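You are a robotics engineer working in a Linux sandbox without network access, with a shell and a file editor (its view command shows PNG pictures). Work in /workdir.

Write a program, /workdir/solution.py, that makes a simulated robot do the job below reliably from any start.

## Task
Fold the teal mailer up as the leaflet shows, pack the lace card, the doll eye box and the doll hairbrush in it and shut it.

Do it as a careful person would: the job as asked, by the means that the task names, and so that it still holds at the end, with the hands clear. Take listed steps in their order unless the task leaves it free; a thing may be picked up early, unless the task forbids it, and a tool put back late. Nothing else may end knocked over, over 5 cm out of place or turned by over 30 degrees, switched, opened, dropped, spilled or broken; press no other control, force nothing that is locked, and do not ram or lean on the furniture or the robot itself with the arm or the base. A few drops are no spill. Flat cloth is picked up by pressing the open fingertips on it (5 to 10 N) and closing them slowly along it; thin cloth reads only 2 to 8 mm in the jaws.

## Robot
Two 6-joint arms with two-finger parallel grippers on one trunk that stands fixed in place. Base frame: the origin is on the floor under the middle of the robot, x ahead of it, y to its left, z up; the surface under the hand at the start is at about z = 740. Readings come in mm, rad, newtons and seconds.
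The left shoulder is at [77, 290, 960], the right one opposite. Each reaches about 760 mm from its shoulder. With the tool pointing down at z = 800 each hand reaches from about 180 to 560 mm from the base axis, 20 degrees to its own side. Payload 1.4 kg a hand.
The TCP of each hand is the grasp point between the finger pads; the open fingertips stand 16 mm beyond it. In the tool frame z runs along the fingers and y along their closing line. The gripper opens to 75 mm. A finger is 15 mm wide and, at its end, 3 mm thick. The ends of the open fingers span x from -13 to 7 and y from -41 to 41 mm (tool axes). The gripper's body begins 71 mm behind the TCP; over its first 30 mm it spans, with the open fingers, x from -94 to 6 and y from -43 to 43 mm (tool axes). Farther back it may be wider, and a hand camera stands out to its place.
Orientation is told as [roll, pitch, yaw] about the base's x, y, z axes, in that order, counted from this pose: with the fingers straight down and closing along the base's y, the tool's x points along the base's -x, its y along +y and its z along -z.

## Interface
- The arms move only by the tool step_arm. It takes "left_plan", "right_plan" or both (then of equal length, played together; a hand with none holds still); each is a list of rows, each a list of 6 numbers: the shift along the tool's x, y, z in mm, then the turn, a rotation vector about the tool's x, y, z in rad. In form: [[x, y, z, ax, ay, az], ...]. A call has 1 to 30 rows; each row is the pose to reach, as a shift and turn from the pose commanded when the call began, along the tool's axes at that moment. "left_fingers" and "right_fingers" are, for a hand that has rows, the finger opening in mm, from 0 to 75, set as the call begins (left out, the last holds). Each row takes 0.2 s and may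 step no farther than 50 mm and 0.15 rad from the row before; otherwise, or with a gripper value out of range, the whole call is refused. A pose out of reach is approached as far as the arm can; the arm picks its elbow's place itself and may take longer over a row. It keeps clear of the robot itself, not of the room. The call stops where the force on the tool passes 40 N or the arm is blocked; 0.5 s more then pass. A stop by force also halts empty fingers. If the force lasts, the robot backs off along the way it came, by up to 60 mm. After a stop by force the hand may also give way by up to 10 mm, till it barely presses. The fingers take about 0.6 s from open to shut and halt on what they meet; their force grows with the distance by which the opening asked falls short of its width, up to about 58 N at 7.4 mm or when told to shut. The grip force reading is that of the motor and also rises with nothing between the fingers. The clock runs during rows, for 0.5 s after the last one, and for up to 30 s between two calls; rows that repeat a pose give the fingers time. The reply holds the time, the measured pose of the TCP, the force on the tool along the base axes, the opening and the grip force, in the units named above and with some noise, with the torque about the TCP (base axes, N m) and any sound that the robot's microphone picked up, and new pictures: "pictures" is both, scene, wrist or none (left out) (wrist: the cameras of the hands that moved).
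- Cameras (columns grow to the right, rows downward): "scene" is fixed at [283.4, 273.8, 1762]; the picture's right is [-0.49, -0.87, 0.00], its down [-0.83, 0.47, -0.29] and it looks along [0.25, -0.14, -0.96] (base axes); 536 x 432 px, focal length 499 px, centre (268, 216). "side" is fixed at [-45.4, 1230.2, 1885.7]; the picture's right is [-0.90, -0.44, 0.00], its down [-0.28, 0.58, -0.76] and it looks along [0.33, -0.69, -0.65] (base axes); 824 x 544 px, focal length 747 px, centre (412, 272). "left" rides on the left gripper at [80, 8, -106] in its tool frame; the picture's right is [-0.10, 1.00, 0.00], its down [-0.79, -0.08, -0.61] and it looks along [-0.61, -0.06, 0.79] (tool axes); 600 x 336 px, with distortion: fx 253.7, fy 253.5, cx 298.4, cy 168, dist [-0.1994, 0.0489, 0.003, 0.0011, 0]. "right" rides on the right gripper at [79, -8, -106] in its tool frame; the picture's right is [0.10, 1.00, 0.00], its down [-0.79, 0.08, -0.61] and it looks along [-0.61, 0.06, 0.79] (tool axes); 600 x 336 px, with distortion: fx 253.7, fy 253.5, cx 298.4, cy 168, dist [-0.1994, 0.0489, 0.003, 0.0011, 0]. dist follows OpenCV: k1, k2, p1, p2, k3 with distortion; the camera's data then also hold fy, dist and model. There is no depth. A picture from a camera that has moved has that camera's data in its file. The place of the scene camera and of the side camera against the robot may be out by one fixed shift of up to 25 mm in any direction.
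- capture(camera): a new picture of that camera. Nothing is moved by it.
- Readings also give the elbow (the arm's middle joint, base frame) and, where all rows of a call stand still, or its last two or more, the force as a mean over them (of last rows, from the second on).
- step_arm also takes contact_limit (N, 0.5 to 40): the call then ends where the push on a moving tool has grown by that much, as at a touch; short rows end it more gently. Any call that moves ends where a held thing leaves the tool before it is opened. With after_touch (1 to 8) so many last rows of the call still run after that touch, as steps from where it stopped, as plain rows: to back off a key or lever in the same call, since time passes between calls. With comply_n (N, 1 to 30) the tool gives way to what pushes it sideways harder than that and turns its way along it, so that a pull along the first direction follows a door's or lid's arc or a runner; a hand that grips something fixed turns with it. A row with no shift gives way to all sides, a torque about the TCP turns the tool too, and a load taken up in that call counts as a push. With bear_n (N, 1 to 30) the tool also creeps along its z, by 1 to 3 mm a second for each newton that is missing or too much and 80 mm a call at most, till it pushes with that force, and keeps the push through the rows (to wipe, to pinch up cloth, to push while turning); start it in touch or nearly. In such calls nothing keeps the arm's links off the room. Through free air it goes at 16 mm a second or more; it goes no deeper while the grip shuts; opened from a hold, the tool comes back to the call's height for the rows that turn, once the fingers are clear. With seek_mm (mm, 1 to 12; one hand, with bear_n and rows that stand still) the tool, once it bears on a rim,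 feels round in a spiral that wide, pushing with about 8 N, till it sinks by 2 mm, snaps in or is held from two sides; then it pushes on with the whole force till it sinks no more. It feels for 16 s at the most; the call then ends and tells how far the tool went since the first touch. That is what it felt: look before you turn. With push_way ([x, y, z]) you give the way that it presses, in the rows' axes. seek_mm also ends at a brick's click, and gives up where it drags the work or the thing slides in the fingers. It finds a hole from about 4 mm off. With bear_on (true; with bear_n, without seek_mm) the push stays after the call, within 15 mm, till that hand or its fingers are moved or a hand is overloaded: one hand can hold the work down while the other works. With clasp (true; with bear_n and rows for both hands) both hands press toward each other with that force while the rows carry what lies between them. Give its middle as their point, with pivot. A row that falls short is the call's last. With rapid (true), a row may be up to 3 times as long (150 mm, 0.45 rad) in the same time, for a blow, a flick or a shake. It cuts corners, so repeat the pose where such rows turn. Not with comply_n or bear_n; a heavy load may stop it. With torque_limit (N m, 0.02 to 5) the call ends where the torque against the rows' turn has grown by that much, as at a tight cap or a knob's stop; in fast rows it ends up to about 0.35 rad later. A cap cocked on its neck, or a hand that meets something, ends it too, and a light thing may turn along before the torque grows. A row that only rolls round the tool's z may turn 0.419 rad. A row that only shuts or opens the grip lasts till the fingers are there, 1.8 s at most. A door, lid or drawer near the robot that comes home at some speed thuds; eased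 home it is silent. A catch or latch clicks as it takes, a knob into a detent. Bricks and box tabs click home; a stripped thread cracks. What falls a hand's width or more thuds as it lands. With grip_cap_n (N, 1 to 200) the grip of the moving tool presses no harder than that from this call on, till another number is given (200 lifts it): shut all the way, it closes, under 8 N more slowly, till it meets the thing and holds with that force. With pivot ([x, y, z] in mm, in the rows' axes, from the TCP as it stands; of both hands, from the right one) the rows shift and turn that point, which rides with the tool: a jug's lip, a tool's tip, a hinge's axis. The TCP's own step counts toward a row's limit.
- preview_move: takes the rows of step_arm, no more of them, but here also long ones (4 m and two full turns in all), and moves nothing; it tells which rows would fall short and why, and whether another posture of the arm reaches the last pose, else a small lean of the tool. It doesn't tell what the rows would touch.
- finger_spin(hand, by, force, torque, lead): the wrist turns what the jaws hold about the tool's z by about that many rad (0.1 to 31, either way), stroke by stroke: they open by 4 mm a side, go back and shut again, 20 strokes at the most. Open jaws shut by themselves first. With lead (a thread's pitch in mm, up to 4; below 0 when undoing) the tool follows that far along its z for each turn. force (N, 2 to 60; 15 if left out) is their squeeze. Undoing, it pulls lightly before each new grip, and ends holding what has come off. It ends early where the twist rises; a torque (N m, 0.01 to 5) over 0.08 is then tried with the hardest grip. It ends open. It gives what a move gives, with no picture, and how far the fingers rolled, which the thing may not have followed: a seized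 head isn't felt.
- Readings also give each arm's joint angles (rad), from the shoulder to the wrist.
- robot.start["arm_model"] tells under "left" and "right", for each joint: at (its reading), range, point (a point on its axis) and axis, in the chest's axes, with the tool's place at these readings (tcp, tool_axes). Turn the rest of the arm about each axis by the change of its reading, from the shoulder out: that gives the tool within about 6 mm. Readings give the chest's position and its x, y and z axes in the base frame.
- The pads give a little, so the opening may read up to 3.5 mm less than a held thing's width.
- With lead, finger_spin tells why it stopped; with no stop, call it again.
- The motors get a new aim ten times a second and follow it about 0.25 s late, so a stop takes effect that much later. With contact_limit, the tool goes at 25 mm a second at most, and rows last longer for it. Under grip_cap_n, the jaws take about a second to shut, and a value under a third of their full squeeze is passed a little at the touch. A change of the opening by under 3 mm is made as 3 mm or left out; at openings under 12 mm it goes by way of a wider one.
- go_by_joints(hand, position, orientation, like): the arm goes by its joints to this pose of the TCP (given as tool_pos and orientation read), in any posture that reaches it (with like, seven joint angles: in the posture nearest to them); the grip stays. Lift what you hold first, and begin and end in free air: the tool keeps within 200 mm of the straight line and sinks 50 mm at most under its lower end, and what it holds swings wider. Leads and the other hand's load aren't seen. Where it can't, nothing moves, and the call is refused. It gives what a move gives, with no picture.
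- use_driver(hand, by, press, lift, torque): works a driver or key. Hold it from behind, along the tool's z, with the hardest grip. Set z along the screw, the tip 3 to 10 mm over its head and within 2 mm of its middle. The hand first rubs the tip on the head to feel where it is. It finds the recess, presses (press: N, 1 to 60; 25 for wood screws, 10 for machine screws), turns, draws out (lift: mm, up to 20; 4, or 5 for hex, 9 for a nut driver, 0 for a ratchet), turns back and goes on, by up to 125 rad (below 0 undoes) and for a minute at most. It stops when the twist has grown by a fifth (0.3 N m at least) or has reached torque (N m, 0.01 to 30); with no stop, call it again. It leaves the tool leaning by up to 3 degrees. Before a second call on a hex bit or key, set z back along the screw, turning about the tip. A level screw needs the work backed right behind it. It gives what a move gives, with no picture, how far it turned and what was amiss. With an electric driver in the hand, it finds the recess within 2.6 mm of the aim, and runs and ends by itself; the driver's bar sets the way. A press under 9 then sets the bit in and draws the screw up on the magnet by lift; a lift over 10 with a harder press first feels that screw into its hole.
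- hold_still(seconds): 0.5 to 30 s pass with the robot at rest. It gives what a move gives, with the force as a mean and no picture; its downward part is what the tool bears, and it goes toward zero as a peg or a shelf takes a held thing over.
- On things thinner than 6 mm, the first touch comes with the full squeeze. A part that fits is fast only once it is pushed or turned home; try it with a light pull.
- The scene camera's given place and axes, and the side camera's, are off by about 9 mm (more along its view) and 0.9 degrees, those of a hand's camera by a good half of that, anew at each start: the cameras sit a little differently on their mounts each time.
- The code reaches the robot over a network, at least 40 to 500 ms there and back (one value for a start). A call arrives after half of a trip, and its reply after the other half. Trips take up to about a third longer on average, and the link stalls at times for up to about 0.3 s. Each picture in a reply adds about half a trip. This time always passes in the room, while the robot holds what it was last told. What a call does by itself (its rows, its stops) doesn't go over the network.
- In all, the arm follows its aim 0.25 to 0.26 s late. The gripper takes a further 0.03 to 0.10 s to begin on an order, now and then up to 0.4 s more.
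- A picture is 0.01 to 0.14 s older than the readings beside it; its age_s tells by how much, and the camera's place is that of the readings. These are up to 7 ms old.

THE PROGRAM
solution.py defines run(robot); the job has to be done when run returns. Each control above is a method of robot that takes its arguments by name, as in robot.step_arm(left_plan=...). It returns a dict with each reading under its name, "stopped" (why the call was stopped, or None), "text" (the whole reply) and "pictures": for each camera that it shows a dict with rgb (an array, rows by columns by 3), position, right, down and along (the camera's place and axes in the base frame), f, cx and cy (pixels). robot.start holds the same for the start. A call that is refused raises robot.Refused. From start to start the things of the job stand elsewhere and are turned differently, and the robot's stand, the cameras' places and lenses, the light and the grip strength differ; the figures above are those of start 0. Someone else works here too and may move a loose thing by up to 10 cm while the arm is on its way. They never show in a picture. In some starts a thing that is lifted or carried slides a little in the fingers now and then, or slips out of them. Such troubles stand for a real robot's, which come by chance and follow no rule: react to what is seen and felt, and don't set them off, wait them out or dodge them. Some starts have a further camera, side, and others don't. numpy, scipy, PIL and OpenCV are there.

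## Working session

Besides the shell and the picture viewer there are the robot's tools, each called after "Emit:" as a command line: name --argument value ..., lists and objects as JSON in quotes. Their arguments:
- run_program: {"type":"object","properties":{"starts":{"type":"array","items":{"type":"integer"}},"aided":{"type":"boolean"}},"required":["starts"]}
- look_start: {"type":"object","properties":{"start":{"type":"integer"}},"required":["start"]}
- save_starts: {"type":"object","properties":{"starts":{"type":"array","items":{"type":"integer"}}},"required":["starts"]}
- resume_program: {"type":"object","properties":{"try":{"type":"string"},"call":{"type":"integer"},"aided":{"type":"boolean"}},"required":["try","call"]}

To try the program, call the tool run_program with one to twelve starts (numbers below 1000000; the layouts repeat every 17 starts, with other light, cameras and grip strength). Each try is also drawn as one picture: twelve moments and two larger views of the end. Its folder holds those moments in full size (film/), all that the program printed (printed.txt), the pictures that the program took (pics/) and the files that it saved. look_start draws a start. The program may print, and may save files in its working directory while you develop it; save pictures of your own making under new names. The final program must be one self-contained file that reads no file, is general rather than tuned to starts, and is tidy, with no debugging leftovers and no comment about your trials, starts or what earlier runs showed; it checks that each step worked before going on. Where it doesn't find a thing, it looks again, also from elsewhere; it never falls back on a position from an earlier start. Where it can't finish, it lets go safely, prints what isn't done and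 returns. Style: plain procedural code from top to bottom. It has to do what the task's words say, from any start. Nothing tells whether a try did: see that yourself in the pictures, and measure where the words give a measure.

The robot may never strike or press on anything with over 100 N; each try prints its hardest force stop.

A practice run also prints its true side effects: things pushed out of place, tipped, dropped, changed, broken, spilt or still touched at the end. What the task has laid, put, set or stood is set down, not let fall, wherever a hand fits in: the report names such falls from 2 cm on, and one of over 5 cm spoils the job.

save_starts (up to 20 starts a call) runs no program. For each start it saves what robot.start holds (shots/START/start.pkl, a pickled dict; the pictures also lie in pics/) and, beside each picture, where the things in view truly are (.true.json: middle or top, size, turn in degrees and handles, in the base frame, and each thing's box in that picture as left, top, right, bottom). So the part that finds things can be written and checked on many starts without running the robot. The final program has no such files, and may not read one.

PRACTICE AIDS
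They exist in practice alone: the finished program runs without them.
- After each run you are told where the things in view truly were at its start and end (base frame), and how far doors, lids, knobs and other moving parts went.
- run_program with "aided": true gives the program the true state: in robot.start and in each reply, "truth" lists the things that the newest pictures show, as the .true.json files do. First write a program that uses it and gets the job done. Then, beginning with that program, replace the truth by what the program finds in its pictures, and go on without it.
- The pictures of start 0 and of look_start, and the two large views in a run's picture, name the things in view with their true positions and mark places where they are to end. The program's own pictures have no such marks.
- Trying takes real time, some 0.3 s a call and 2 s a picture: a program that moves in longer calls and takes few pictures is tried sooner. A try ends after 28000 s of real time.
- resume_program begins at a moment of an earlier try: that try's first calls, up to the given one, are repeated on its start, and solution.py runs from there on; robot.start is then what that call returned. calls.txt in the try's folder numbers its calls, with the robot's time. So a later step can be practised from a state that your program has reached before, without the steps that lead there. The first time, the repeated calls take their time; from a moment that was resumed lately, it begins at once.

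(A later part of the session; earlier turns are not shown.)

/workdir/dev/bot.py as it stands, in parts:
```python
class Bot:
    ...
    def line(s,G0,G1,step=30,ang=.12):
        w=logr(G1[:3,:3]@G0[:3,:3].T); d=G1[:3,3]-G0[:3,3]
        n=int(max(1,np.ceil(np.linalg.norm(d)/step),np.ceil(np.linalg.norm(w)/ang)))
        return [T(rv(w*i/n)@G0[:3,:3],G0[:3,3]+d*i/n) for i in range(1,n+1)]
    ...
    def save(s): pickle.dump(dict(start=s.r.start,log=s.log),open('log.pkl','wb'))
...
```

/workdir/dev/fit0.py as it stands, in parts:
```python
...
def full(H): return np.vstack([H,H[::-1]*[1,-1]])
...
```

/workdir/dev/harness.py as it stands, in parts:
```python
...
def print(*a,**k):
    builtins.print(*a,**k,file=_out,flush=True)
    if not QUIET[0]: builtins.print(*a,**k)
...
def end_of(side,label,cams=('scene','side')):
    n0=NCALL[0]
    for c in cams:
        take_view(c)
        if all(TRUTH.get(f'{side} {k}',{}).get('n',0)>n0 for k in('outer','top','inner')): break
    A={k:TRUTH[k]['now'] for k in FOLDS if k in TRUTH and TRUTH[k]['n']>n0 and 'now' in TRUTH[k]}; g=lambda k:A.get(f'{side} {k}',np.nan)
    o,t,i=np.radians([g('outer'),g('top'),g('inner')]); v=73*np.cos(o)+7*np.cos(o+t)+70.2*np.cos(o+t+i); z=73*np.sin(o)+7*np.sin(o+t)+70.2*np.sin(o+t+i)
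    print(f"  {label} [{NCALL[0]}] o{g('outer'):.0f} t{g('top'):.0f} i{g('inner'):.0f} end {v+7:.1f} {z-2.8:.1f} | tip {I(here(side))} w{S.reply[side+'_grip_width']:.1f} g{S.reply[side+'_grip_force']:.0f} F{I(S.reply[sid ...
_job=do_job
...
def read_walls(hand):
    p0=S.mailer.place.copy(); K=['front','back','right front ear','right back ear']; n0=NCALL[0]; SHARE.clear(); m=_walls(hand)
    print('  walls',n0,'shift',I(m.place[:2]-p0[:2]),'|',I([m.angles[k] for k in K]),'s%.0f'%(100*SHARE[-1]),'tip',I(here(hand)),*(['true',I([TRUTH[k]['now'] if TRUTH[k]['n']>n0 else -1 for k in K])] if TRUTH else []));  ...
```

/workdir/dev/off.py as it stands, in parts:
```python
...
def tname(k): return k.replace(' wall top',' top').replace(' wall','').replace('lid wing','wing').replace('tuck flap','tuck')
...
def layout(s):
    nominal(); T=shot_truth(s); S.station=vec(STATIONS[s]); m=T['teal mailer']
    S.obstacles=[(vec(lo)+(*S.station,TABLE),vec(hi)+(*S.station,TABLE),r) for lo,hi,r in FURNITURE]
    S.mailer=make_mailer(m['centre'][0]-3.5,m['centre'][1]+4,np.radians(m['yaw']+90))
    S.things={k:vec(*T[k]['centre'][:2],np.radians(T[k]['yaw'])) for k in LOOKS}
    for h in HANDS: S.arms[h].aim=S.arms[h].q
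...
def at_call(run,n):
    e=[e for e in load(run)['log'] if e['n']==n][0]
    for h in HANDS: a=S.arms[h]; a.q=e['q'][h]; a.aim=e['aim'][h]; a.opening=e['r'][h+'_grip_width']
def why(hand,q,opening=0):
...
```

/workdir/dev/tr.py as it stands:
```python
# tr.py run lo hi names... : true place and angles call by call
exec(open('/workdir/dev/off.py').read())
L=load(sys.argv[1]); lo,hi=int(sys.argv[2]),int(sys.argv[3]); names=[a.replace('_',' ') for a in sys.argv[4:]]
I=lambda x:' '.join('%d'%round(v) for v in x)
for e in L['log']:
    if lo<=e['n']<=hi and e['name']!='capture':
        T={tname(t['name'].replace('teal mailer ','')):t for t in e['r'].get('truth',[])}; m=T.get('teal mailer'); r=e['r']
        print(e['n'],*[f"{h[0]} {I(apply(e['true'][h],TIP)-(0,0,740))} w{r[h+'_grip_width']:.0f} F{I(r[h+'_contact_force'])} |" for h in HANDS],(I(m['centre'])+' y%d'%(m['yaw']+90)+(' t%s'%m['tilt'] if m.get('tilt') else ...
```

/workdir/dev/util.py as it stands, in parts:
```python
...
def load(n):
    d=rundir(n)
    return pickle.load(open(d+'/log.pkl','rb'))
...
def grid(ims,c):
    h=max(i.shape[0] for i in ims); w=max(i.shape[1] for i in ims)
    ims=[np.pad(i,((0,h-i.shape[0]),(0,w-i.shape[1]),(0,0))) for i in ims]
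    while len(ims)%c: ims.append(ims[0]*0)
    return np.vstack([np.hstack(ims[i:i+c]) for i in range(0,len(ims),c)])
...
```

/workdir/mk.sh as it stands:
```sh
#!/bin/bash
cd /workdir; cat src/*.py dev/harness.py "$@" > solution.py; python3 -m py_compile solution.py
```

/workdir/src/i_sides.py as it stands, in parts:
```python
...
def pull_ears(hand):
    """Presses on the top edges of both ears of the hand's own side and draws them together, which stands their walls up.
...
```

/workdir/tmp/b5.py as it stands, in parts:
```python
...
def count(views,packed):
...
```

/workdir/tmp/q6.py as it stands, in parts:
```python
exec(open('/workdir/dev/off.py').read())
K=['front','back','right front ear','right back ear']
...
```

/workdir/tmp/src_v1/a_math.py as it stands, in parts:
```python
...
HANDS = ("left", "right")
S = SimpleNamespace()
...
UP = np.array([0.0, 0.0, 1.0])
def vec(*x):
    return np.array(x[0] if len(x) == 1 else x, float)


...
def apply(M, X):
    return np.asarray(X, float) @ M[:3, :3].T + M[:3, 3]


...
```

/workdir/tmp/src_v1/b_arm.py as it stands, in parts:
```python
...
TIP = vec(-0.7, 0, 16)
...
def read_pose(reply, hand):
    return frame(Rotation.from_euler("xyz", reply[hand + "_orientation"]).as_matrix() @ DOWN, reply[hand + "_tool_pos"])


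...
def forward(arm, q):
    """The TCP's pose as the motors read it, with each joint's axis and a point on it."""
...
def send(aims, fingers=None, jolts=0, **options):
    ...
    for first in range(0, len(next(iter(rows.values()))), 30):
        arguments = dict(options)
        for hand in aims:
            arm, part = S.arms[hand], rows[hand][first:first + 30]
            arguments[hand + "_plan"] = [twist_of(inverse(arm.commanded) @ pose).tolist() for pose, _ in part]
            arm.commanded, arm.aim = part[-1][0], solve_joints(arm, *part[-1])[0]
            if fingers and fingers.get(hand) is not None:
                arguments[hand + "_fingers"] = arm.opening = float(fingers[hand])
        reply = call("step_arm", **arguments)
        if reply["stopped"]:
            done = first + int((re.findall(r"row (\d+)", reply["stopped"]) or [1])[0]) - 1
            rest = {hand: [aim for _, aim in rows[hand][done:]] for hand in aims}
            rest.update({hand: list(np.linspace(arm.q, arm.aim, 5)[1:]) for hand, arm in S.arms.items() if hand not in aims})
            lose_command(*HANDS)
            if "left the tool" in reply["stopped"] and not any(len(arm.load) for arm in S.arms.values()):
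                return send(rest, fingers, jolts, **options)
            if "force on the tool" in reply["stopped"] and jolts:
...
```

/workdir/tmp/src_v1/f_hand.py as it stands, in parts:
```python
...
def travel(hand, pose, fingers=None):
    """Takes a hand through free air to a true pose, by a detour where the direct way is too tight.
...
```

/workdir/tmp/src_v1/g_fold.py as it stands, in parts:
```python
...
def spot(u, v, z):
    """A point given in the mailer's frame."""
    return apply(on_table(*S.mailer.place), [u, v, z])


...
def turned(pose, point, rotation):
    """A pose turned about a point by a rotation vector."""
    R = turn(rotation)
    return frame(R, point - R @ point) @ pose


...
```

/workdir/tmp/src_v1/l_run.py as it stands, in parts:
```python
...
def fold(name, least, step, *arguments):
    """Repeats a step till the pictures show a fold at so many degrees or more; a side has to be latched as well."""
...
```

```bash
cd /workdir && python3 dev/tr.py 125 654 712 front back left_outer left_top left_inner left_front_ear left_back_ear | cut -c1-200; python3 dev/tr.py 125 824 848 front back left_outer left_top left_inner | cut -c1-200
```

```text
654 l 385 203 89 w74 F-1 0 3 | r 393 10 59 w39 F-1 0 7 | 395 118 741 y4 left outer=90 left top=12 left inner=68 left front ear=91 left back ear=90 
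655 l 385 203 89 w74 F0 0 2 | r 392 10 58 w35 F2 2 9 | 395 118 741 y4 left outer=90 left top=12 left inner=68 left front ear=90 left back ear=90 
656 l 385 203 89 w74 F1 0 2 | r 393 10 57 w35 F-2 0 8 | 395 118 741 y4 left outer=90 left top=12 left inner=68 left front ear=90 left back ear=90 
659 l 385 203 89 w74 F0 0 2 | r 390 27 58 w35 F-7 -4 5 | 395 118 741 y4 left outer=90 left top=12 left inner=69 left front ear=91 left back ear=90 
660 l 385 202 89 w74 F0 0 2 | r 393 30 61 w35 F-7 -6 2 | 396 118 741 y4 left outer=90 left top=12 left inner=69 left front ear=91 left back ear=90 
661 l 385 203 89 w74 F0 0 3 | r 392 29 60 w35 F-2 -3 6 | 396 118 741 y4 left outer=90 left top=12 left inner=69 left front ear=91 left back ear=90 
662 l 385 202 89 w74 F0 1 2 | r 392 32 60 w35 F-3 -5 2 | 396 118 741 y4 left outer=90 left top=12 left inner=69 left front ear=91 left back ear=90 
663 l 385 202 89 w74 F0 -1 2 | r 394 32 100 w35 F0 0 -2 | 396 118 741 y4 left outer=90 left top=12 left inner=69 left front ear=91 left back ear=90 
664 l 385 202 89 w74 F0 0 3 | r 390 24 96 w35 F4 5 0 | 396 118 741 y4 left outer=90 left top=12 left inner=69 left front ear=91 left back ear=90 
665 l 384 202 89 w74 F0 1 2 | r 392 21 99 w75 F4 3 1 | 396 118 741 y4 left outer=90 left top=12 left inner=69 left front ear=91 left back ear=90 
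668 l 384 202 89 w74 F1 0 4 | r 395 21 80 w75 F0 1 1 | 395 118 741 y4 left outer=90 left top=12 left inner=69 left front ear=91 left back ear=90 
669 l 384 202 88 w74 F0 1 3 | r 393 20 80 w75 F-5 -4 0 | 395 118 741 y4 left outer=90 left top=12 left inner=69 left front ear=91 left back ear=90 
670 l 384 202 88 w74 F0 1 2 | r 395 21 78 w75 F0 0 0 | 395 118 741 y4 left outer=90 left top=12 left inner=69 left front ear=91 left back ear=90 
671 l 384 202 88 w74 F0 0 2 | r 396 20 80 w75 F2 2 0 | 395 118 741 y4 left outer=90 left top=12 left inner=69 left front ear=91 left back ear=90 
672 l 384 202 88 w74 F-1 0 3 | r 395 20 83 w75 F0 -2 -2 | 395 118 741 y4 left outer=90 left top=12 left inner=69 left front ear=91 left back ear=90 
673 l 384 202 88 w74 F1 1 2 | r 396 22 76 w75 F-1 -2 5 | 395 118 741 y4 left outer=90 left top=12 left inner=70 left front ear=91 left back ear=90 
674 l 384 202 88 w74 F0 0 3 | r 395 23 75 w75 F1 2 8 | 395 118 742 y4 left outer=90 left top=12 left inner=70 left front ear=91 left back ear=90 
675 l 384 202 88 w74 F0 0 2 | r 397 18 75 w75 F2 2 8 | 395 118 741 y4 left outer=90 left top=12 left inner=70 left front ear=91 left back ear=90 
676 l 384 202 88 w74 F0 0 2 | r 397 18 74 w75 F5 2 11 | 395 118 742 y4 left outer=90 left top=12 left inner=70 left front ear=91 left back ear=90 
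677 l 384 202 88 w74 F0 0 2 | r 400 19 73 w71 F-2 -5 10 | 395 118 742 y4 left outer=90 left top=11 left inner=70 left front ear=90 left back ear=90 
678 l 384 202 88 w74 F0 0 3 | r 402 20 72 w66 F5 1 10 | 395 118 741 y4 left outer=90 left top=11 left inner=70 left front ear=90 left back ear=90 
679 l 384 202 88 w74 F0 1 3 | r 403 20 70 w63 F0 -3 10 | 395 118 742 y4 left outer=90 left top=11 left inner=70 left front ear=90 left back ear=90 
680 l 384 202 88 w74 F-1 0 3 | r 402 19 70 w59 F6 2 12 | 395 118 741 y4 left outer=90 left top=11 left inner=70 left front ear=90 left back ear=90 
681 l 384 202 88 w74 F-1 1 3 | r 402 18 68 w54 F0 -3 12 | 395 118 741 y4 left outer=90 left top=11 left inner=70 left front ear=90 left back ear=90 
682 l 384 202 88 w74 F0 0 2 | r 402 18 67 w51 F7 2 12 | 395 118 741 y4 left outer=90 left top=11 left inner=70 left front ear=90 left back ear=90 
683 l 384 203 88 w74 F0 0 2 | r 401 16 65 w46 F-1 -3 12 | 395 118 741 y3 left outer=90 left top=11 left inner=70 left front ear=90 left back ear=90 
684 l 384 203 88 w74 F0 0 2 | r 401 16 65 w43 F-2 -3 13 | 395 118 741 y3 left outer=90 left top=11 left inner=70 left front ear=90 left back ear=90 
685 l 384 202 88 w74 F0 0 3 | r 401 16 64 w39 F5 3 14 | 395 118 741 y3 left outer=90 left top=11 left inner=70 left front ear=90 left back ear=90 
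686 l 384 203 88 w74 F0 0 1 | r 400 16 62 w34 F-2 -3 14 | 395 118 741 y3 left outer=90 left top=11 left inner=70 left front ear=90 left back ear=90 
687 l 384 203 88 w74 F0 0 3 | r 400 16 62 w34 F5 1 16 | 395 118 741 y3 left outer=90 left top=11 left inner=70 left front ear=90 left back ear=90 
690 l 381 203 81 w74 F2 2 2 | r 400 16 62 w34 F4 1 15 | 395 118 741 y3 left outer=90 left top=11 left inner=79 left front ear=90 left back ear=90 
691 l 381 198 74 w70 F-4 2 3 | r 400 16 62 w34 F4 2 15 | 395 118 741 y3 left outer=90 left top=11 left inner=88 left front ear=90 left back ear=90 
692 l 384 190 63 w63 F-1 1 4 | r 400 16 63 w34 F4 2 14 | 395 118 741 y3 front=92 left outer=90 left top=11 left inner=98 left front ear=90 left back ear=90 
693 l 387 191 50 w55 F1 0 1 | r 399 16 63 w34 F4 2 15 | 395 118 741 y3 front=91 left outer=90 left top=11 left inner=112 left front ear=90 left back ear=90 
694 l 392 192 42 w51 F-2 1 4 | r 399 16 63 w34 F4 2 16 | 395 118 741 y3 front=91 left outer=90 left top=10 left inner=121 left front ear=90 left back ear=90 
695 l 402 196 35 w45 F-1 -1 3 | r 399 15 63 w34 F4 2 14 | 395 118 741 y3 front=91 back=85 left outer=90 left top=10 left inner=131 left front ear=90 left back ear=90 
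696 l 405 195 28 w45 F-3 2 3 | r 399 15 63 w34 F3 0 14 | 395 118 741 y3 front=91 back=85 left outer=90 left top=10 left inner=134 left front ear=90 left back ear=90 
697 l 406 195 23 w45 F3 -2 2 | r 399 15 63 w34 F3 2 14 | 395 118 741 y3 front=91 back=85 left outer=90 left top=9 left inner=136 left front ear=90 left back ear=90 
698 l 405 209 20 w15 F0 -1 4 | r 399 15 63 w34 F3 1 15 | 395 117 741 y3 back=85 left outer=90 left top=49 left inner=124 left front ear=90 left back ear=90 
699 l 405 208 16 w15 F-1 0 2 | r 400 15 65 w34 F0 0 2 | 395 117 741 y3 back=85 left outer=90 left top=50 left inner=123 left front ear=90 left back ear=90 
700 l 404 210 15 w15 F-2 -1 8 | r 398 15 63 w34 F5 2 16 | 395 117 741 y3 back=85 left outer=90 left top=51 left inner=123 left front ear=90 left back ear=90 
701 l 404 212 14 w9 F-1 -4 14 | r 398 15 63 w34 F5 2 16 | 395 117 741 y3 back=85 left outer=90 left top=59 left inner=121 left front ear=90 left back ear=90 
702 l 403 212 13 w9 F1 -2 23 | r 398 15 63 w34 F5 2 16 | 395 117 741 y3 back=85 left outer=90 left top=63 left inner=117 left front ear=90 left back ear=90 
703 l 404 212 13 w9 F-6 1 26 | r 398 15 63 w34 F5 1 16 | 395 117 741 y3 back=85 left outer=90 left top=67 left inner=113 left front ear=90 left back ear=90 
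704 l 401 213 9 w9 F-2 -2 28 | r 398 15 63 w34 F4 3 15 | 395 117 741 y3 back=85 left outer=90 left top=68 left inner=112 left front ear=90 left back ear=90 
705 l 402 213 10 w9 F-6 0 28 | r 398 15 63 w34 F6 2 16 | 395 117 741 y3 back=85 left outer=90 left top=69 left inner=111 left front ear=90 left back ear=90 
706 l 400 211 9 w15 F-2 0 28 | r 398 15 63 w34 F5 1 15 | 395 117 741 y3 back=85 left outer=90 left top=72 left inner=102 left front ear=90 left back ear=90 
707 l 402 211 13 w15 F6 -3 22 | r 397 15 64 w34 F4 1 16 | 395 117 743 y3 t1 back=86 left outer=90 left top=72 left inner=103 left front ear=90 left back ear=90 
708 l 403 210 10 w15 F-1 2 27 | r 398 15 63 w34 F3 1 15 | 395 117 741 y3 back=85 left outer=90 left top=71 left inner=103 left front ear=90 left back ear=90 
709 l 405 210 14 w14 F-7 1 22 | r 398 15 63 w34 F3 1 15 | 395 117 741 y3 back=85 left outer=90 left top=71 left inner=104 left front ear=90 left back ear=90 
710 l 405 212 13 w10 F-6 1 18 | r 398 15 63 w34 F4 0 16 | 395 117 741 y3 back=85 left outer=90 left top=69 left inner=109 left front ear=90 left back ear=90 
711 l 405 212 13 w10 F-4 0 22 | r 398 15 63 w34 F4 1 16 | 395 117 741 y3 back=85 left outer=90 left top=69 left inner=109 left front ear=90 left back ear=90 
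712 l 405 213 13 w9 F-2 0 22 | r 398 15 63 w34 F3 0 14 | 395 117 741 y3 back=85 left outer=90 left top=70 left inner=110 left front ear=90 left back ear=90 
824 l 377 189 64 w58 F1 0 2 | r 399 9 63 w35 F3 3 13 | 392 110 742 y4 front=92 left outer=82 left top=40 left inner=77 
827 l 376 185 59 w63 F-3 3 0 | r 399 9 63 w35 F2 2 13 | 392 110 742 y4 front=91 left outer=82 left top=40 left inner=79 
828 l 380 185 52 w55 F-1 1 4 | r 399 9 63 w35 F2 2 16 | 392 110 741 y4 front=91 left outer=86 left top=40 left inner=86 
829 l 389 186 41 w51 F0 0 0 | r 399 9 63 w35 F1 1 13 | 392 110 742 y4 front=91 left outer=88 left top=42 left inner=93 
830 l 400 188 33 w42 F-1 0 2 | r 399 8 63 w35 F2 2 13 | 392 110 742 y4 front=91 back=88 left outer=90 left top=46 left inner=99 
831 l 399 192 24 w45 F-3 3 3 | r 399 8 63 w35 F1 2 14 | 392 110 741 y4 front=91 back=88 left outer=90 left top=49 left inner=102 
832 l 398 192 21 w45 F0 -1 2 | r 399 8 63 w35 F2 1 14 | 392 110 741 y4 front=91 back=88 left outer=90 left top=50 left inner=103 
833 l 397 203 15 w16 F0 -1 3 | r 399 8 63 w35 F2 1 14 | 392 110 741 y4 front=91 left outer=90 left top=56 left inner=118 
834 l 396 202 13 w16 F-6 -1 15 | r 399 8 62 w35 F2 2 13 | 392 110 741 y4 front=91 left outer=90 left top=71 left inner=104 
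835 l 396 203 12 w14 F-2 -2 19 | r 399 8 62 w35 F1 2 13 | 392 110 741 y3 front=91 left outer=90 left top=70 left inner=105 
836 l 396 203 12 w14 F-7 0 18 | r 399 8 62 w35 F2 2 12 | 392 110 741 y3 front=91 left outer=90 left top=70 left inner=105 
837 l 396 204 12 w12 F-2 0 20 | r 399 8 62 w35 F1 1 14 | 392 110 741 y3 front=91 left outer=90 left top=70 left inner=107 
838 l 396 204 12 w9 F-5 2 24 | r 399 8 63 w35 F0 1 13 | 393 109 741 y3 front=91 left outer=90 left top=72 left inner=108 
839 l 395 205 11 w9 F-3 0 29 | r 399 8 62 w35 F2 1 14 | 393 109 741 y3 front=91 left outer=90 left top=72 left inner=108 
840 l 394 205 9 w9 F-5 0 28 | r 399 8 62 w35 F1 1 14 | 393 109 741 y3 front=91 left outer=90 left top=72 left inner=108 
841 l 394 205 9 w9 F-4 1 29 | r 399 8 62 w35 F2 1 13 | 393 109 741 y3 front=91 left outer=90 left top=72 left inner=108 
842 l 394 204 7 w13 F-4 -3 27 | r 399 8 62 w35 F1 2 13 | 393 109 741 y3 front=91 left outer=90 left top=87 left inner=93 CLICKCLICK
843 l 397 204 12 w13 F0 -1 24 | r 399 7 63 w35 F1 1 12 | 393 109 741 y3 back=87 left outer=90 left top=90 left inner=90 
844 l 395 204 8 w14 F-5 -1 27 | r 399 7 63 w35 F1 0 12 | 393 109 741 y3 back=87 left outer=90 left top=91 left inner=90 
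845 l 394 204 6 w14 F-6 -1 28 | r 399 7 63 w35 F1 1 12 | 393 109 741 y3 front=91 left outer=90 left top=91 left inner=90 
846 l 392 205 5 w13 F-4 -2 31 | r 399 7 63 w35 F2 1 13 | 393 109 741 y3 front=91 left outer=90 left top=91 left inner=90 
847 l 397 203 10 w14 F-9 -1 27 | r 399 7 62 w35 F2 1 13 | 393 109 741 y3 front=91 left outer=90 left top=91 left inner=90 
848 l 398 203 10 w14 F-9 -1 28 | r 399 15 63 w34 F-4 -5 8 | 393 109 741 y3 front=91 left outer=90 left top=91 left inner=90 
```

```bash
cd /workdir && cat > tmp/q7.py <<'EOF'
exec(open('/workdir/dev/off.py').read())
I=lambda x:' '.join('%d'%round(v) for v in x)
for run in sys.argv[1:]:
    L=load(run); log=[e for e in L['log'] if e['name']=='step_arm']; out=[]
    for i,e in enumerate(log):
        if 'click' in e['r']['text']:
            r=e['r']; side='left' if apply(e['true']['left'],TIP)[2]<apply(e['true']['right'],TIP)[2] else 'right'
            j=i
            while log[j]['r'][side+'_grip_width']<30: j-=1
            T=lambda e,k:next((t.get('now',t.get('centre')) for t in e['r'].get('truth',[]) if tname(t['name'].replace('teal mailer ',''))==k),None)
            p=log[i-1]; c=T(e,'teal mailer'); tip=apply(e['true'][side],TIP); top=T(e,side+' top')
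            lead=np.linalg.norm(forward(L['S']['arms'][side],e['aim'][side])[0][:3,3]-vec(r[side+'_tool_pos']))
            out.append(f"{side[0]} +{i-j} x{r['text'].count('click')} F{p['r'][side+'_contact_force'][2]:.0f}>{r[side+'_contact_force'][2]:.0f} w{r[side+'_grip_width']:.0f} top{T(p,side+' top')}>{T(e,side+' top')} u{(tip[0]-c[0]) if c else 0:.0f} lead{lead:.0f}")
    print(run,' | '.join(out))
EOF
python3 tmp/q7.py 123.1004 125 $(for k in $(seq 154 165); do echo 118.$k; done) $(ls -d runs/11[0-2]_start1[45]* | sed 's/runs.//;s/_start/./')
```

```text
123.1004 l +7 x2 F28>27 w9 top76.0>80.4 u10 lead66
125 l +10 x2 F29>27 w13 top72.1>87.1 u1 lead73
118.154 l +6 x2 F22>25 w9 top73.8>80.5 u10 lead66 | r +15 x2 F18>23 w9 top77.4>80.1 u2 lead90
118.155 l +6 x2 F20>26 w9 top77.3>80.5 u-0 lead72 | r +18 x2 F26>25 w13 top74.7>88.0 u-12 lead113
118.156 l +9 x2 F30>28 w13 top79.6>90.3 u11 lead63 | r +9 x2 F27>26 w9 top64.9>80.3 u6 lead98
118.157 l +18 x2 F26>25 w14 top75.9>90.4 u10 lead73 | r +9 x2 F28>27 w13 top73.9>90.8 u1 lead101
118.158 l +8 x2 F28>26 w9 top68.4>80.2 u7 lead82 | r +8 x2 F27>27 w9 top65.2>80.2 u1 lead103
118.159 l +9 x2 F25>26 w13 top72.7>90.2 u4 lead78 | r +7 x2 F23>25 w10 top65.5>80.3 u-2 lead100
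118.160 l +9 x2 F25>24 w14 top60.4>90.7 u-2 lead85 | r +8 x2 F25>26 w9 top76.5>80.3 u-14 lead112
118.161 l +14 x2 F23>21 w9 top73.6>80.5 u8 lead57 | r +18 x2 F26>28 w14 top74.3>90.1 u-2 lead106
118.162 l +8 x2 F25>26 w9 top78.4>80.2 u-3 lead83 | r +7 x2 F25>27 w9 top72.9>80.1 u-14 lead110
118.163 l +9 x2 F28>25 w13 top79.1>84.9 u8 lead66 | r +8 x2 F26>27 w9 top72.3>80.1 u2 lead104
118.164 l +9 x2 F25>1 w14 top60.6>82.7 u10 lead80 | r +9 x2 F28>27 w14 top70.7>85.7 u-8 lead111
118.165 l +4 x2 F17>15 w9 top60.9>80.1 u4 lead25 | r +10 x2 F28>27 w13 top74.6>90.9 u-10 lead103
110.141 
111.141 
112.142 l +30 x2 F19>28 w13 top79.5>81.1 u1 lead89 | r +19 x2 F26>25 w14 top73.0>87.0 u-2 lead112
112.143 l +15 x2 F22>25 w9 top74.3>80.4 u-4 lead75 | r +25 x2 F15>22 w9 top72.5>80.2 u-12 lead100
112.144 l +9 x2 F26>20 w13 top75.7>85.4 u6 lead80 | r +8 x2 F24>27 w10 top68.0>80.9 u3 lead99
112.145 l +18 x2 F26>19 w13 top78.3>85.3 u-9 lead74 | r +20 x2 F26>27 w14 top73.9>91.1 u-11 lead109
112.146 l +18 x2 F27>21 w13 top78.8>88.1 u11 lead70 | r +9 x2 F28>28 w13 top79.9>90.8 u5 lead99
112.147 l +6 x2 F21>25 w9 top67.7>80.3 u5 lead69 | r +27 x2 F22>25 w9 top74.9>80.2 u-3 lead107
112.148 l +9 x2 F26>27 w13 top76.6>81.7 u1 lead75 | r +27 x2 F27>26 w14 top73.7>90.9 u1 lead105
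112.149 l +5 x2 F18>24 w9 top73.2>80.8 u8 lead64 | r +9 x2 F27>27 w13 top71.4>89.6 u7 lead106
112.150 l +24 x2 F23>24 w9 top72.5>83.0 u12 lead66 | r +8 x2 F26>28 w9 top64.8>80.2 u-1 lead101
112.151 l +13 x2 F23>23 w9 top70.0>82.5 u-2 lead58 | r +8 x2 F25>27 w9 top74.8>80.8 u-9 lead106
112.152 
112.153 l +7 x2 F27>29 w9 top77.3>80.2 u12 lead71 | r +17 x2 F19>17 w9 top68.9>82.2 u14 lead66
```

```bash
cd /workdir && cat > tmp/q8.py <<'EOF'
exec(open('/workdir/dev/off.py').read())
import matplotlib; matplotlib.use('Agg'); import matplotlib.pyplot as plt
P=[]
for run in sys.argv[1:]:
    L=load(run); log=[e for e in L['log'] if e['name']=='step_arm']
    for side in HANDS:
        seq=[]
        for e in log:
            r=e['r']; T={tname(t['name'].replace('teal mailer ','')):t.get('now') for t in r.get('truth',[])}
            a=[T.get(f'{side} {k}') for k in('outer','top','inner')]
            if None in a or a[0]<80 or a[1]+a[2]<165 or r[side+'_grip_width']>20: continue
            o,t,i=np.radians(a); v=98+73*np.cos(o)+7*np.cos(o+t)+73*np.cos(o+t+i); z=1.4+73*np.sin(o)+7*np.sin(o+t)+70.2*np.sin(o+t+i)
            seq.append((v,z,r[side+'_contact_force'][2],r[side+'_grip_width'],r[side+'_grip_force'],a[1],side=='left'))
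            if 'click' in r['text']: break
        P+=seq
P=vec(P); f,ax=plt.subplots(1,3,figsize=(15,5))
s=ax[0].scatter(P[:,0],P[:,5],c=P[:,2],cmap='jet',s=12); plt.colorbar(s); ax[0].set(xlabel='v end',ylabel='top',xlim=(80,94)); ax[0].grid()
s=ax[1].scatter(P[:,3],P[:,0],c=P[:,5],cmap='jet',s=12); plt.colorbar(s); ax[1].set(xlabel='width',ylabel='v end',ylim=(80,94)); ax[1].grid()
m=P[:,0]>90; s=ax[2].scatter(P[m,2],P[m,5],c=P[m,4],cmap='jet',s=12,vmax=20); plt.colorbar(s); ax[2].set(xlabel='force',ylabel='top',title='colour: grip force'); ax[2].grid()
plt.tight_layout(); plt.savefig('tmp/a.png',dpi=85)
EOF
python3 tmp/q8.py 123.1004 125 $(for k in $(seq 154 165); do echo 118.$k; done) $(for k in $(seq 142 153); do echo 112.$k; done)
```

```text
Traceback (most recent call last):
  File "/workdir/tmp/q8.py", line 2, in <module>
    import matplotlib; matplotlib.use('Agg'); import matplotlib.pyplot as plt
    ^^^^^^^^^^^^^^^^^
ModuleNotFoundError: No module named 'matplotlib'
```

View /workdir/tmp/a.png

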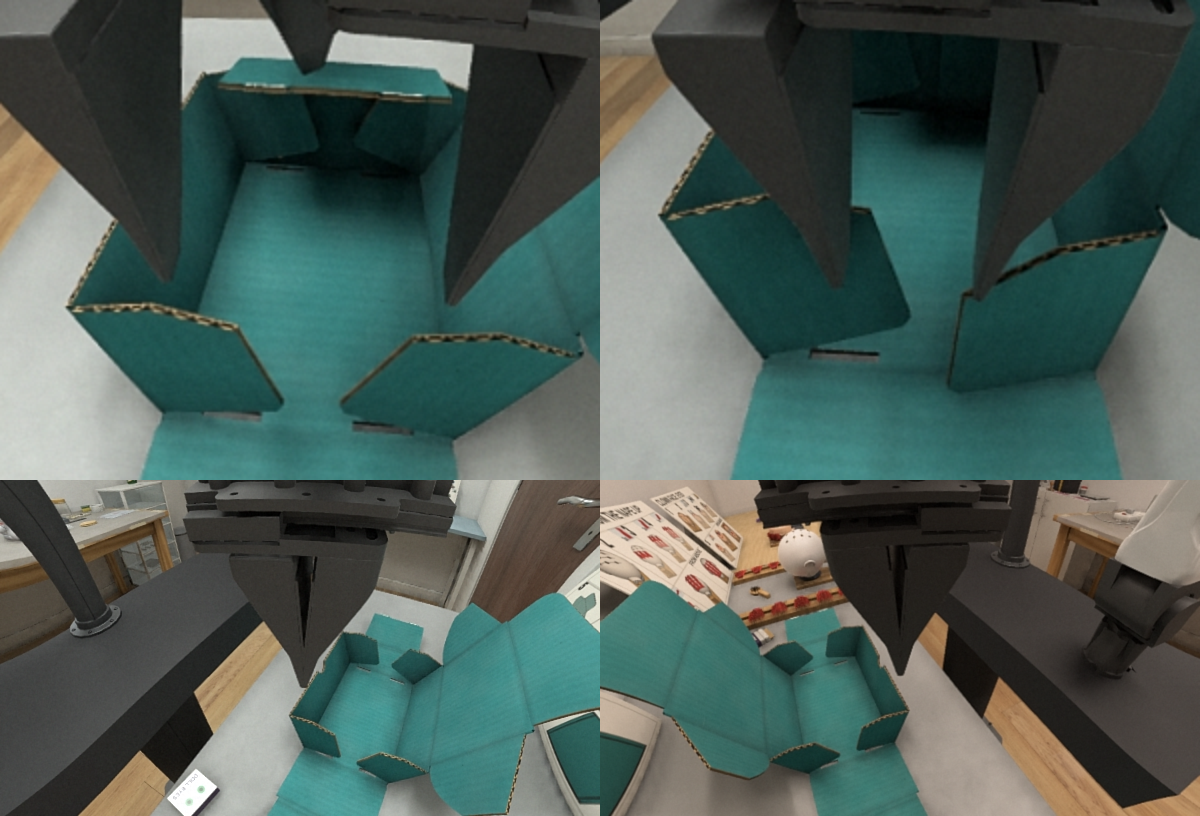

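```bash
cd /workdir && python3 - <<'EOF'
s=open('tmp/q8.py').read()
s=s.replace("import matplotlib; matplotlib.use('Agg'); import matplotlib.pyplot as plt\n","")
s=s[:s.index("P=vec(P); f,ax")]+'''P=vec(P); np.save('tmp/latch.npy',P)
def plot(x,y,c,xr,yr,cr,title):
    im=np.full((480,420,3),255,np.uint8); X=lambda v:int(35+(v-xr[0])/(xr[1]-xr[0])*375); Y=lambda v:int(450-(v-yr[0])/(yr[1]-yr[0])*425)
    for v in np.arange(xr[0],xr[1]+.01,xr[2]): cv2.line(im,(X(v),25),(X(v),450),(220,220,220)); cv2.putText(im,'%g'%v,(X(v)-8,468),0,.4,(0,0,0))
    for v in np.arange(yr[0],yr[1]+.01,yr[2]): cv2.line(im,(35,Y(v)),(410,Y(v)),(220,220,220)); cv2.putText(im,'%g'%v,(4,Y(v)+4),0,.4,(0,0,0))
    col=cv2.applyColorMap(np.clip((c-cr[0])/(cr[1]-cr[0])*255,0,255).astype(np.uint8)[:,None],cv2.COLORMAP_JET)[:,0,::-1]
    for a,b,k in zip(x,y,col): cv2.circle(im,(X(a),Y(b)),2,k.tolist(),-1)
    cv2.putText(im,title,(30,15),0,.45,(0,0,0)); return im
m=P[:,0]>90
wr('a',np.hstack([plot(P[:,0],P[:,5],P[:,2],(80,94,2),(45,95,5),(5,32),'top vs v end; colour force 5-32'),plot(P[:,3],P[:,0],P[:,5],(8,17,1),(80,94,2),(55,85),'v end vs width; colour top 55-85'),plot(P[m,2],P[m,5],P[m,4],(5,35,5),(45,95,5),(0,20),'top vs force; colour grip 0-20')]))
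'''
open('tmp/q8.py','w').write(s)
EOF
python3 tmp/q8.py 123.1004 125 $(for k in $(seq 154 165); do echo 118.$k; done) $(for k in $(seq 142 153); do echo 112.$k; done)
```

```text
(no output)
```

View /workdir/tmp/a.png

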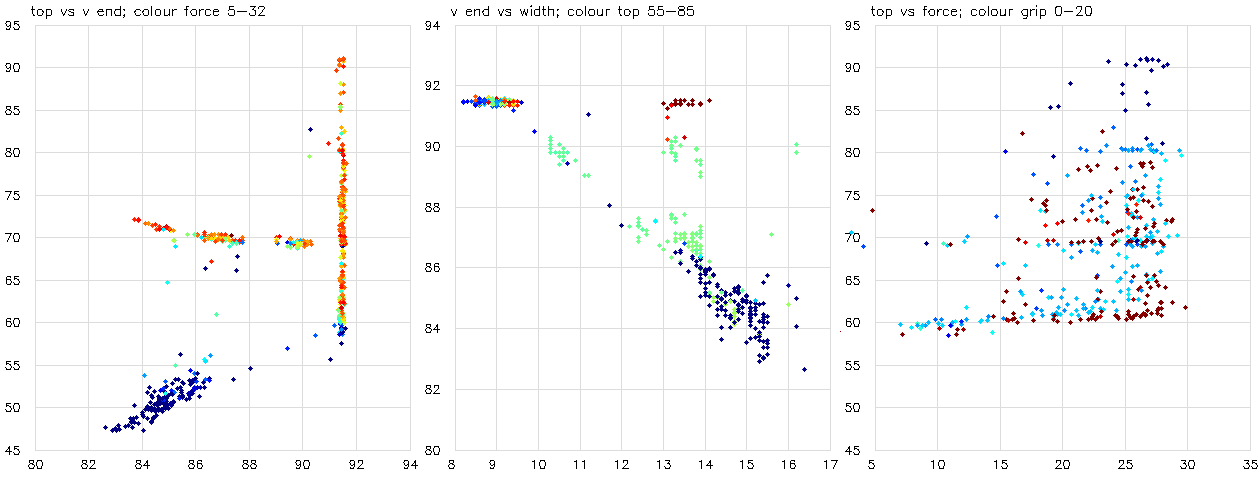

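```bash
cd /workdir && cat > tmp/q9.py <<'EOF'
exec(open('/workdir/dev/off.py').read())
for run in sys.argv[1:]:
    L=load(run); log=[e for e in L['log'] if e['name']=='step_arm']
    for side in HANDS:
        seq=[]; done=False
        for e in log:
            r=e['r']; T={tname(t['name'].replace('teal mailer ','')):t.get('now') for t in r.get('truth',[])}
            a=[T.get(f'{side} {k}') for k in('outer','top','inner')]
            if None in a or a[0]<80 or a[1]+a[2]<165 or r[side+'_grip_width']>20 or done: continue
            w=r[side+'_grip_width']
            seq.append(('\n   ' if w>14.2 and a[1]<60 or (seq and w>13 and r[side+'_contact_force'][2]<12) else '')+f"w{w:.0f}g{r[side+'_grip_force']:.0f}F{r[side+'_contact_force'][2]:.0f}:{a[1]:.0f}"+('!' if 'click' in r['text'] else ''))
            done='click' in r['text']
        if len(seq)>14: print(run,side,' '.join(seq))
EOF
python3 tmp/q9.py 125 118.154 118.155 118.157 118.161 112.142 112.143 112.147 112.148 112.150
```

```text
125 left 
   w15g3F4:49 
   w15g1F2:50 
   w15g1F8:51 w9g8F14:59 w9g6F23:63 w9g6F26:67 w9g6F28:68 w9g6F28:69 w15g16F28:72 w15g13F22:72 w15g13F27:71 w14g10F22:71 w10g6F18:69 w10g6F22:69 w9g24F22:70 w9g23F22:70 w9g23F25:70 w9g24F27:70 w9g23F28:70 w14g0F28:70 w14g0F25:70 w14g0F27:70 w14g0F12:70 w11g2F10:69 w9g9F10:69 w9g8F21:69 w9g7F26:70 w9g7F27:70 w9g7F27:70 w15g18F28:72 w15g15F26:72 w15g14F28:72 w13g7F15:70 w13g6F19:70 w13g5F20:70 w12g12F20:69 w9g24F21:69 w9g24F26:69 w9g24F27:70 w9g24F27:70 w14g1F27:70 w14g0F24:70 w14g1F26:70 w14g2F14:70 w9g7F11:69 w9g8F18:69 w9g7F23:69 w9g8F26:70 w9g8F26:70 w15g15F28:72 w15g12F25:72 w15g12F28:72 w15g10F27:71 w14g10F30:71 w14g9F30:71 w14g8F25:71 w13g1F0:68 w13g1F-3:66 
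   w16g0F3:56 w16g0F15:71 w14g6F19:70 w14g5F18:70 w12g9F20:70 w9g39F24:72 w9g38F29:72 w9g39F28:72 w9g39F29:72 w13g0F27:87!
118.154 right 
   w15g2F0:50 
   w15g2F2:50 
   w15g1F7:51 w9g6F9:60 w9g6F20:62 w9g6F21:63 w9g6F27:66 w9g7F28:72 w13g0F28:70 w13g0F29:69 w13g1F28:69 w13g1F20:69 w9g4F19:76 w9g4F18:77 w9g5F23:80!
118.155 right 
   w15g4F-0:49 
   w14g3F0:50 
   w14g1F8:52 w9g6F12:60 w9g6F20:61 w9g6F23:62 w9g6F25:63 w9g6F25:66 w15g13F27:71 w14g10F28:71 w14g10F26:71 w14g9F19:70 w9g35F19:74 w9g36F18:74 w9g36F22:75 w9g36F25:75 w9g35F26:75 w13g0F25:88!
118.157 left 
   w14g4F1:51 
   w14g2F3:51 
   w14g0F10:53 w9g22F16:60 w9g22F24:61 w9g23F27:61 w9g22F28:61 w9g23F28:62 w14g0F28:70 w14g0F25:70 w14g0F27:70 w14g0F23:70 w9g27F24:75 w9g27F24:75 w9g27F26:76 w9g27F26:76 w9g28F26:76 w14g0F25:90!
118.161 right 
   w15g3F1:48 
   w15g2F-0:50 
   w15g0F5:50 w9g19F10:59 w9g19F16:60 w9g19F23:61 w9g19F26:63 w9g19F26:64 w14g0F27:70 w14g0F28:71 w14g0F26:70 w14g1F19:70 w9g33F19:74 w9g33F18:74 w9g33F24:74 w9g33F27:74 w9g33F26:74 w14g0F28:90!
112.142 left 
   w15g2F0:52 
   w14g1F2:53 
   w14g0F8:54 w9g24F16:64 w9g24F23:64 w9g24F26:64 w9g24F27:64 w9g24F28:64 w14g0F28:70 w14g0F24:70 w14g0F27:70 w14g0F22:70 w13g3F24:70 w13g3F24:70 w13g9F25:70 w13g6F25:70 w12g5F27:70 w12g4F28:70 w12g5F28:70 w13g2F25:70 w13g1F29:70 w13g1F27:69 w13g0F14:69 w9g7F12:70 w9g7F23:72 w9g7F26:72 w9g7F25:74 w9g7F26:75 w13g0F19:80 w13g0F28:81!
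112.142 right 
   w16g3F0:48 
   w15g1F4:50 w9g8F9:59 w9g6F19:61 w9g5F22:62 w9g6F26:64 w9g6F28:66 w15g9F29:71 w15g8F30:71 w15g9F28:71 w14g8F20:70 w10g7F19:69 w10g7F17:69 w9g24F20:72 w9g24F21:72 w9g25F23:72 w9g24F26:72 w9g24F26:73 w14g0F25:87!
112.143 left 
   w15g1F1:51 
   w15g2F3:51 
   w15g0F8:52 w8g34F14:61 w8g34F22:61 w8g34F26:61 w8g34F27:61 w8g34F28:61 w13g0F27:70 w13g0F24:70 w13g0F27:70 w14g0F21:70 w9g6F22:73 w9g6F22:74 w9g6F25:80!
112.143 right 
   w14g5F1:49 
   w14g3F0:50 
   w14g2F7:52 w10g2F11:58 w8g25F20:60 w8g26F22:60 w9g26F26:60 w9g25F26:61 w14g0F26:70 w14g0F26:70 w14g1F25:70 w14g0F18:70 w10g5F20:69 w10g5F19:69 w10g5F21:69 w10g4F23:69 w10g4F25:69 w10g4F26:69 w13g0F26:70 w13g0F23:70 w13g0F24:70 
   w16g0F9:69 w9g4F4:69 w9g4F15:72 w9g5F22:80!
112.147 right 
   w15g4F-0:48 
   w14g3F-1:50 
   w14g1F7:52 w9g21F12:59 w9g21F16:60 w9g20F22:60 w9g21F25:61 w9g21F27:65 w14g0F27:70 w14g0F25:70 w14g0F25:70 w14g1F17:70 w11g5F19:69 w11g4F16:69 w9g18F17:69 w9g19F19:70 w9g19F19:70 w9g18F24:70 w9g18F26:72 w14g0F27:70 w14g0F27:70 w14g0F24:70 
   w14g0F8:69 w9g7F3:71 w9g7F19:73 w9g6F22:75 w9g6F25:80!
112.148 right w13g4F0:51 
   w14g3F-0:51 
   w13g2F9:53 w9g2F11:60 w8g34F19:61 w8g34F22:61 w8g34F26:61 w8g34F27:61 w14g0F27:70 w13g0F24:70 w14g0F25:70 w14g1F18:70 w10g6F20:69 w10g6F20:69 w10g6F23:69 w10g6F26:69 w10g6F27:69 w13g1F27:70 w13g0F26:70 w13g1F25:70 
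   w13g0F9:69 w9g22F5:73 w9g21F19:73 w9g21F22:73 w9g21F25:73 w9g22F27:74 w14g0F26:91!
112.150 left w14g3F0:53 
   w14g2F3:54 w13g1F13:56 w9g25F16:61 w9g25F23:61 w9g25F27:61 w9g25F28:62 w9g24F30:62 w14g1F28:67 w14g0F24:70 w14g1F27:70 w14g1F23:70 w9g23F24:71 w9g23F25:71 w9g23F27:71 w9g23F27:71 w9g22F27:72 w14g1F29:70 w14g0F25:70 w14g0F27:70 w14g0F13:70 w9g6F12:70 w9g6F23:72 w9g4F24:83!
```

```bash
cd /workdir && cat > tmp/q10.py <<'EOF'
exec(open('/workdir/dev/off.py').read())
for run in sys.argv[1:]:
    L=load(run); log=[e for e in L['log'] if e['name']=='step_arm']
    for side in HANDS:
        seq=[]; done=False; K={}
        for e in log:
            r=e['r']; T={tname(t['name'].replace('teal mailer ','')):t.get('now') for t in r.get('truth',[])}; K.update(T)
            a=[T.get(f'{side} {k}') for k in('outer','top','inner')]
            if None in a or a[0]<80 or a[1]+a[2]<165 or r[side+'_grip_width']>9.9 or done: continue
            o,t,i=np.radians(a); v=98+73*np.cos(o)+7*np.cos(o+t)+73*np.cos(o+t+i)
            if r[side+'_contact_force'][2]>24 and a[1]>68: seq.append(f"[{a[0]} {a[1]} v{v:.2f} w{r[side+'_grip_width']} F{K.get('front')} B{K.get('back')} e{K.get(side+' front ear')} {K.get(side+' back ear')}]")
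            done='click' in r['text']
        if seq: print(run,side,*(seq[::3] if len(seq)>3 else seq[-2:]),sep='\n    ' )
EOF
python3 tmp/q10.py 125 118.154 118.157 118.161 112.147 112.150 123.1004
```

```text
125
    left
    [90.0 68.1 v91.51 w9.2 F91.3 B85.1 e89.6 89.6]
    [90.0 69.5 v91.44 w8.8 F91.3 B85.1 e89.6 89.6]
    [89.9 70.1 v91.55 w9.2 F91.3 B85.0 e89.6 89.6]
    [90.0 69.5 v91.57 w8.8 F91.3 B85.2 e89.6 89.6]
    [90.0 69.7 v91.56 w9.2 F91.3 B85.0 e89.6 89.6]
    [90.2 72.1 v91.46 w8.6 F91.1 B87.5 e89.7 89.8]
118.154
    left
    [89.7 80.5 v91.48 w9.3 F86.5 B84.1 e89.5 89.5]
118.154
    right
    [89.9 71.7 v91.49 w9.0 F88.8 B88.0 e89.6 89.6]
118.157
    left
    [90.1 75.7 v91.47 w8.8 F85.2 B86.5 e89.7 89.7]
    [90.1 75.9 v91.46 w8.8 F85.2 B86.5 e89.7 89.7]
118.157
    right
    [90.0 69.0 v91.46 w9.2 F88.1 B88.2 e89.6 89.6]
    [89.9 73.9 v91.53 w9.2 F88.1 B88.2 e89.6 89.6]
118.161
    right
    [90.2 74.2 v91.39 w8.6 F88.3 B88.1 e89.7 89.7]
    [90.1 74.3 v91.51 w8.6 F88.3 B88.1 e89.7 89.7]
112.147
    left
    [89.7 80.3 v91.49 w9.3 F86.7 B84.1 e89.6 89.5]
112.147
    right
    [90.3 72.3 v91.45 w9.0 F89.7 B88.3 e89.9 89.9]
    [89.7 80.2 v91.49 w9.1 F89.7 B88.3 e89.6 89.6]
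112.150
    left
    [90.0 70.7 v91.52 w9.0 F81.9 B83.9 e89.7 89.6]
    [90.0 71.3 v91.50 w9.0 F81.9 B84.0 e89.6 89.6]
112.150
    right
    [89.7 80.2 v91.36 w9.3 F89.0 B87.8 e89.6 89.6]
123.1004
    left
    [89.8 76.0 v91.47 w9.2 F87.1 B86.8 e89.6 89.6]
    [89.7 80.4 v91.36 w9.2 F87.1 B86.8 e89.6 89.5]
```

```bash
cd /workdir && cat > dev/x.py <<'EOF'
RESUME=('123_start1004',602); QUIET[0]=False
_ep=ear_pull; BAD=[1]; _pw=pull_walls_up
def pull_walls_up(hand):
    global ear_pull
    if not BAD[0]: return _pw(hand)
    BAD[0]-=1
    travel(hand, ear_pull(hand, 75, 100), 75); S.mailer = read_walls(hand)
    ear_pull=lambda hand,opening,height,v=96,u=0: turned(_ep(hand,opening,height,v,u),spot(30,-97,70),UP*np.radians(9))
    try: pull_ears(hand); read_walls(hand)
    finally: ear_pull=_ep
def main():
    fold('left outer',80,fold_side,'left')
EOF
./mk.sh dev/x.py
```

```text
(no output)
```

Emit:
resume_program --try "runs/123_start1004" --call 602 --aided true

```text
start 1004: the program ran to its end; ended at 1463 s after 110 calls; force stops 0; side effects: none; picture: runs/126_start1004/film.png
truly, at the start (base frame, mm): teal mailer middle [345.0, 261.0, 741.0], turned -66.0 degrees; lace card middle [525.0, -63.0, 748.0], turned 119.0 degrees; teal mailer inside top [349.0, 262.0, 743.0], turned -66.0 degrees; doll eye box middle [437.0, -121.0, 748.0], turned 162.0 degrees; doll hairbrush middle [600.0, -67.0, 748.0], turned 96.0 degrees; pinned hair strip middle [341.0, -496.0, 756.0], turned 0.0 degrees; pinned hair strip middle [397.0, -496.0, 756.0], turned 0.0 degrees; pinned hair strip middle [285.0, -496.0, 756.0], turned 0.0 degrees; pinned hair strip middle [453.0, -496.0, 756.0], turned 0.0 degrees; teal mailer back wall middle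 [435.0, 300.0, 741.0], turned to -0.0 degrees (shut 90.0, open 0.0); teal mailer left outer wall middle [291.0, 384.0, 741.0], turned to 0.0 degrees (shut 90.0, open 0.0); pinned hair strip middle [509.0, -496.0, 756.0], turned 0.0 degrees; teal mailer left back ear middle [384.0, 412.0, 741.0], turned to 0.0 degrees (shut 90.0, open 0.0); teal mailer front wall middle [255.0, 221.0, 741.0], turned to 0.0 degrees (shut 90.0, open 0.0); teal mailer left wall top middle [274.0, 421.0, 741.0], turned to 0.0 degrees (shut 90.0, open 0.0); teal mailer left front ear middle [207.0, 334.0, 741.0], turned to -0.0 degrees (shut 90.0, open 0.0)
truly, at the end (base frame, mm): teal mailer middle [395.0, 126.0, 741.0], turned -91.0 degrees; lace card middle [515.0, -118.0, 748.0], turned -158.0 degrees; teal mailer inside top [399.0, 126.0, 743.0], turned -91.0 degrees; doll eye box middle [234.0, -111.0, 748.0], turned -97.0 degrees; doll hairbrush middle [503.0, -346.0, 748.0], turned -60.0 degrees; teal mailer left lid wing middle [454.0, 237.0, 875.0], turned to 20.9 degrees (shut 90.0, open 0.0); teal mailer right lid wing middle [460.0, 10.0, 874.0], turned to 0.0 degrees (shut 90.0, open 0.0); teal mailer left wall top middle [397.0, 221.0, 814.0], turned to 93.5 degrees (shut 90.0, open 0.0); teal mailer tuck flap middle [466.0, 124.0, 967.0], turned to -0.6 degrees (shut 90.0, open 0.0); teal mailer left front ear middle [362.0, 221.0, 777.0], turned to 89.5 degrees (shut 90.0, open 0.0); teal mailer left outer wall middle [397.0, 224.0, 778.0], turned to 89.6 degrees (shut 90.0, open 0.0); teal mailer left inner wall middle [397.0, 217.0, 778.0], turned to 85.9 degrees (shut 90.0, open 0.0); teal mailer lid middle [462.0, 125.0, 874.0], turned to -0.6 degrees (shut 90.0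, open 0.0); teal mailer right front ear middle [359.0, 30.0, 777.0], turned to 87.0 degrees (shut 90.0, open 0.0); teal mailer left back ear middle [432.0, 220.0, 778.0], turned to 89.5 degrees (shut 90.0, open 0.0); teal mailer right back ear middle [429.0, 29.0, 778.0], turned to 86.7 degrees (shut 90.0, open 0.0)
truly, parts that move: teal mailer back wall turns from 90 (shut) to 0 (open) degrees: -0 at the start, -0 to 89.7 on the way, 88 at the end; teal mailer left outer wall turns from 90 (shut) to 0 (open) degrees: 0 at the start, 0 to 91.6 on the way, 89.6 at the end; teal mailer left back ear turns from 90 (shut) to 0 (open) degrees: 0 at the start, 0 to 94.5 on the way, 89.5 at the end; teal mailer front wall turns from 90 (shut) to 0 (open) degrees: 0 at the start, 0 to 88.7 on the way, 88.7 at the end; teal mailer left wall top turns from 90 (shut) to 0 (open) degrees: 0 at the start, 0 to 94.4 on the way, 93.5 at the end; teal mailer left front ear turns from 90 (shut) to 0 (open) degrees: -0 at the start, -0 to 94.7 on the way, 89.5 at the end; teal mailer left lid wing turns from 90 (shut) to 0 (open) degrees: 27.8 at the start, 10.6 to 27.8 on the way, 20.9 at the end; teal mailer right lid wing turns from 90 (shut) to 0 (open) degrees: 0 at the start, 0 to 0 on the way, 0 at the end
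fold_side t1275 (393 117 -0) off 1 -0 -0 s98 front=74 back=71 LFear=88/88 LBear=90/88 Lwing=28/28 Linner=22/22 RFear=86/87 RBear=86/87 Rinner=15/16 ck 609
  walls 634 shift 1 1 | 73 71 87 87 s94 tip 1 -95 102 true 73 -1 87 87
  walls 656 shift 3 1 | 74 87 90 73 s94 tip -1 -107 58 true -1 -1 90 71
  SOUND 688 heard: click, click
fold t1457 (397 124 -1) off 2 -2 -0 s96 front=90/89 back=87/88 Lwing=21/21 Louter=90/90 Ltop=96/94 Linner=90/86 raise_~5 pull_e~15 roll_i~21 releas~31 ck 712
real 119 cpu 8 sim 1462.8
```

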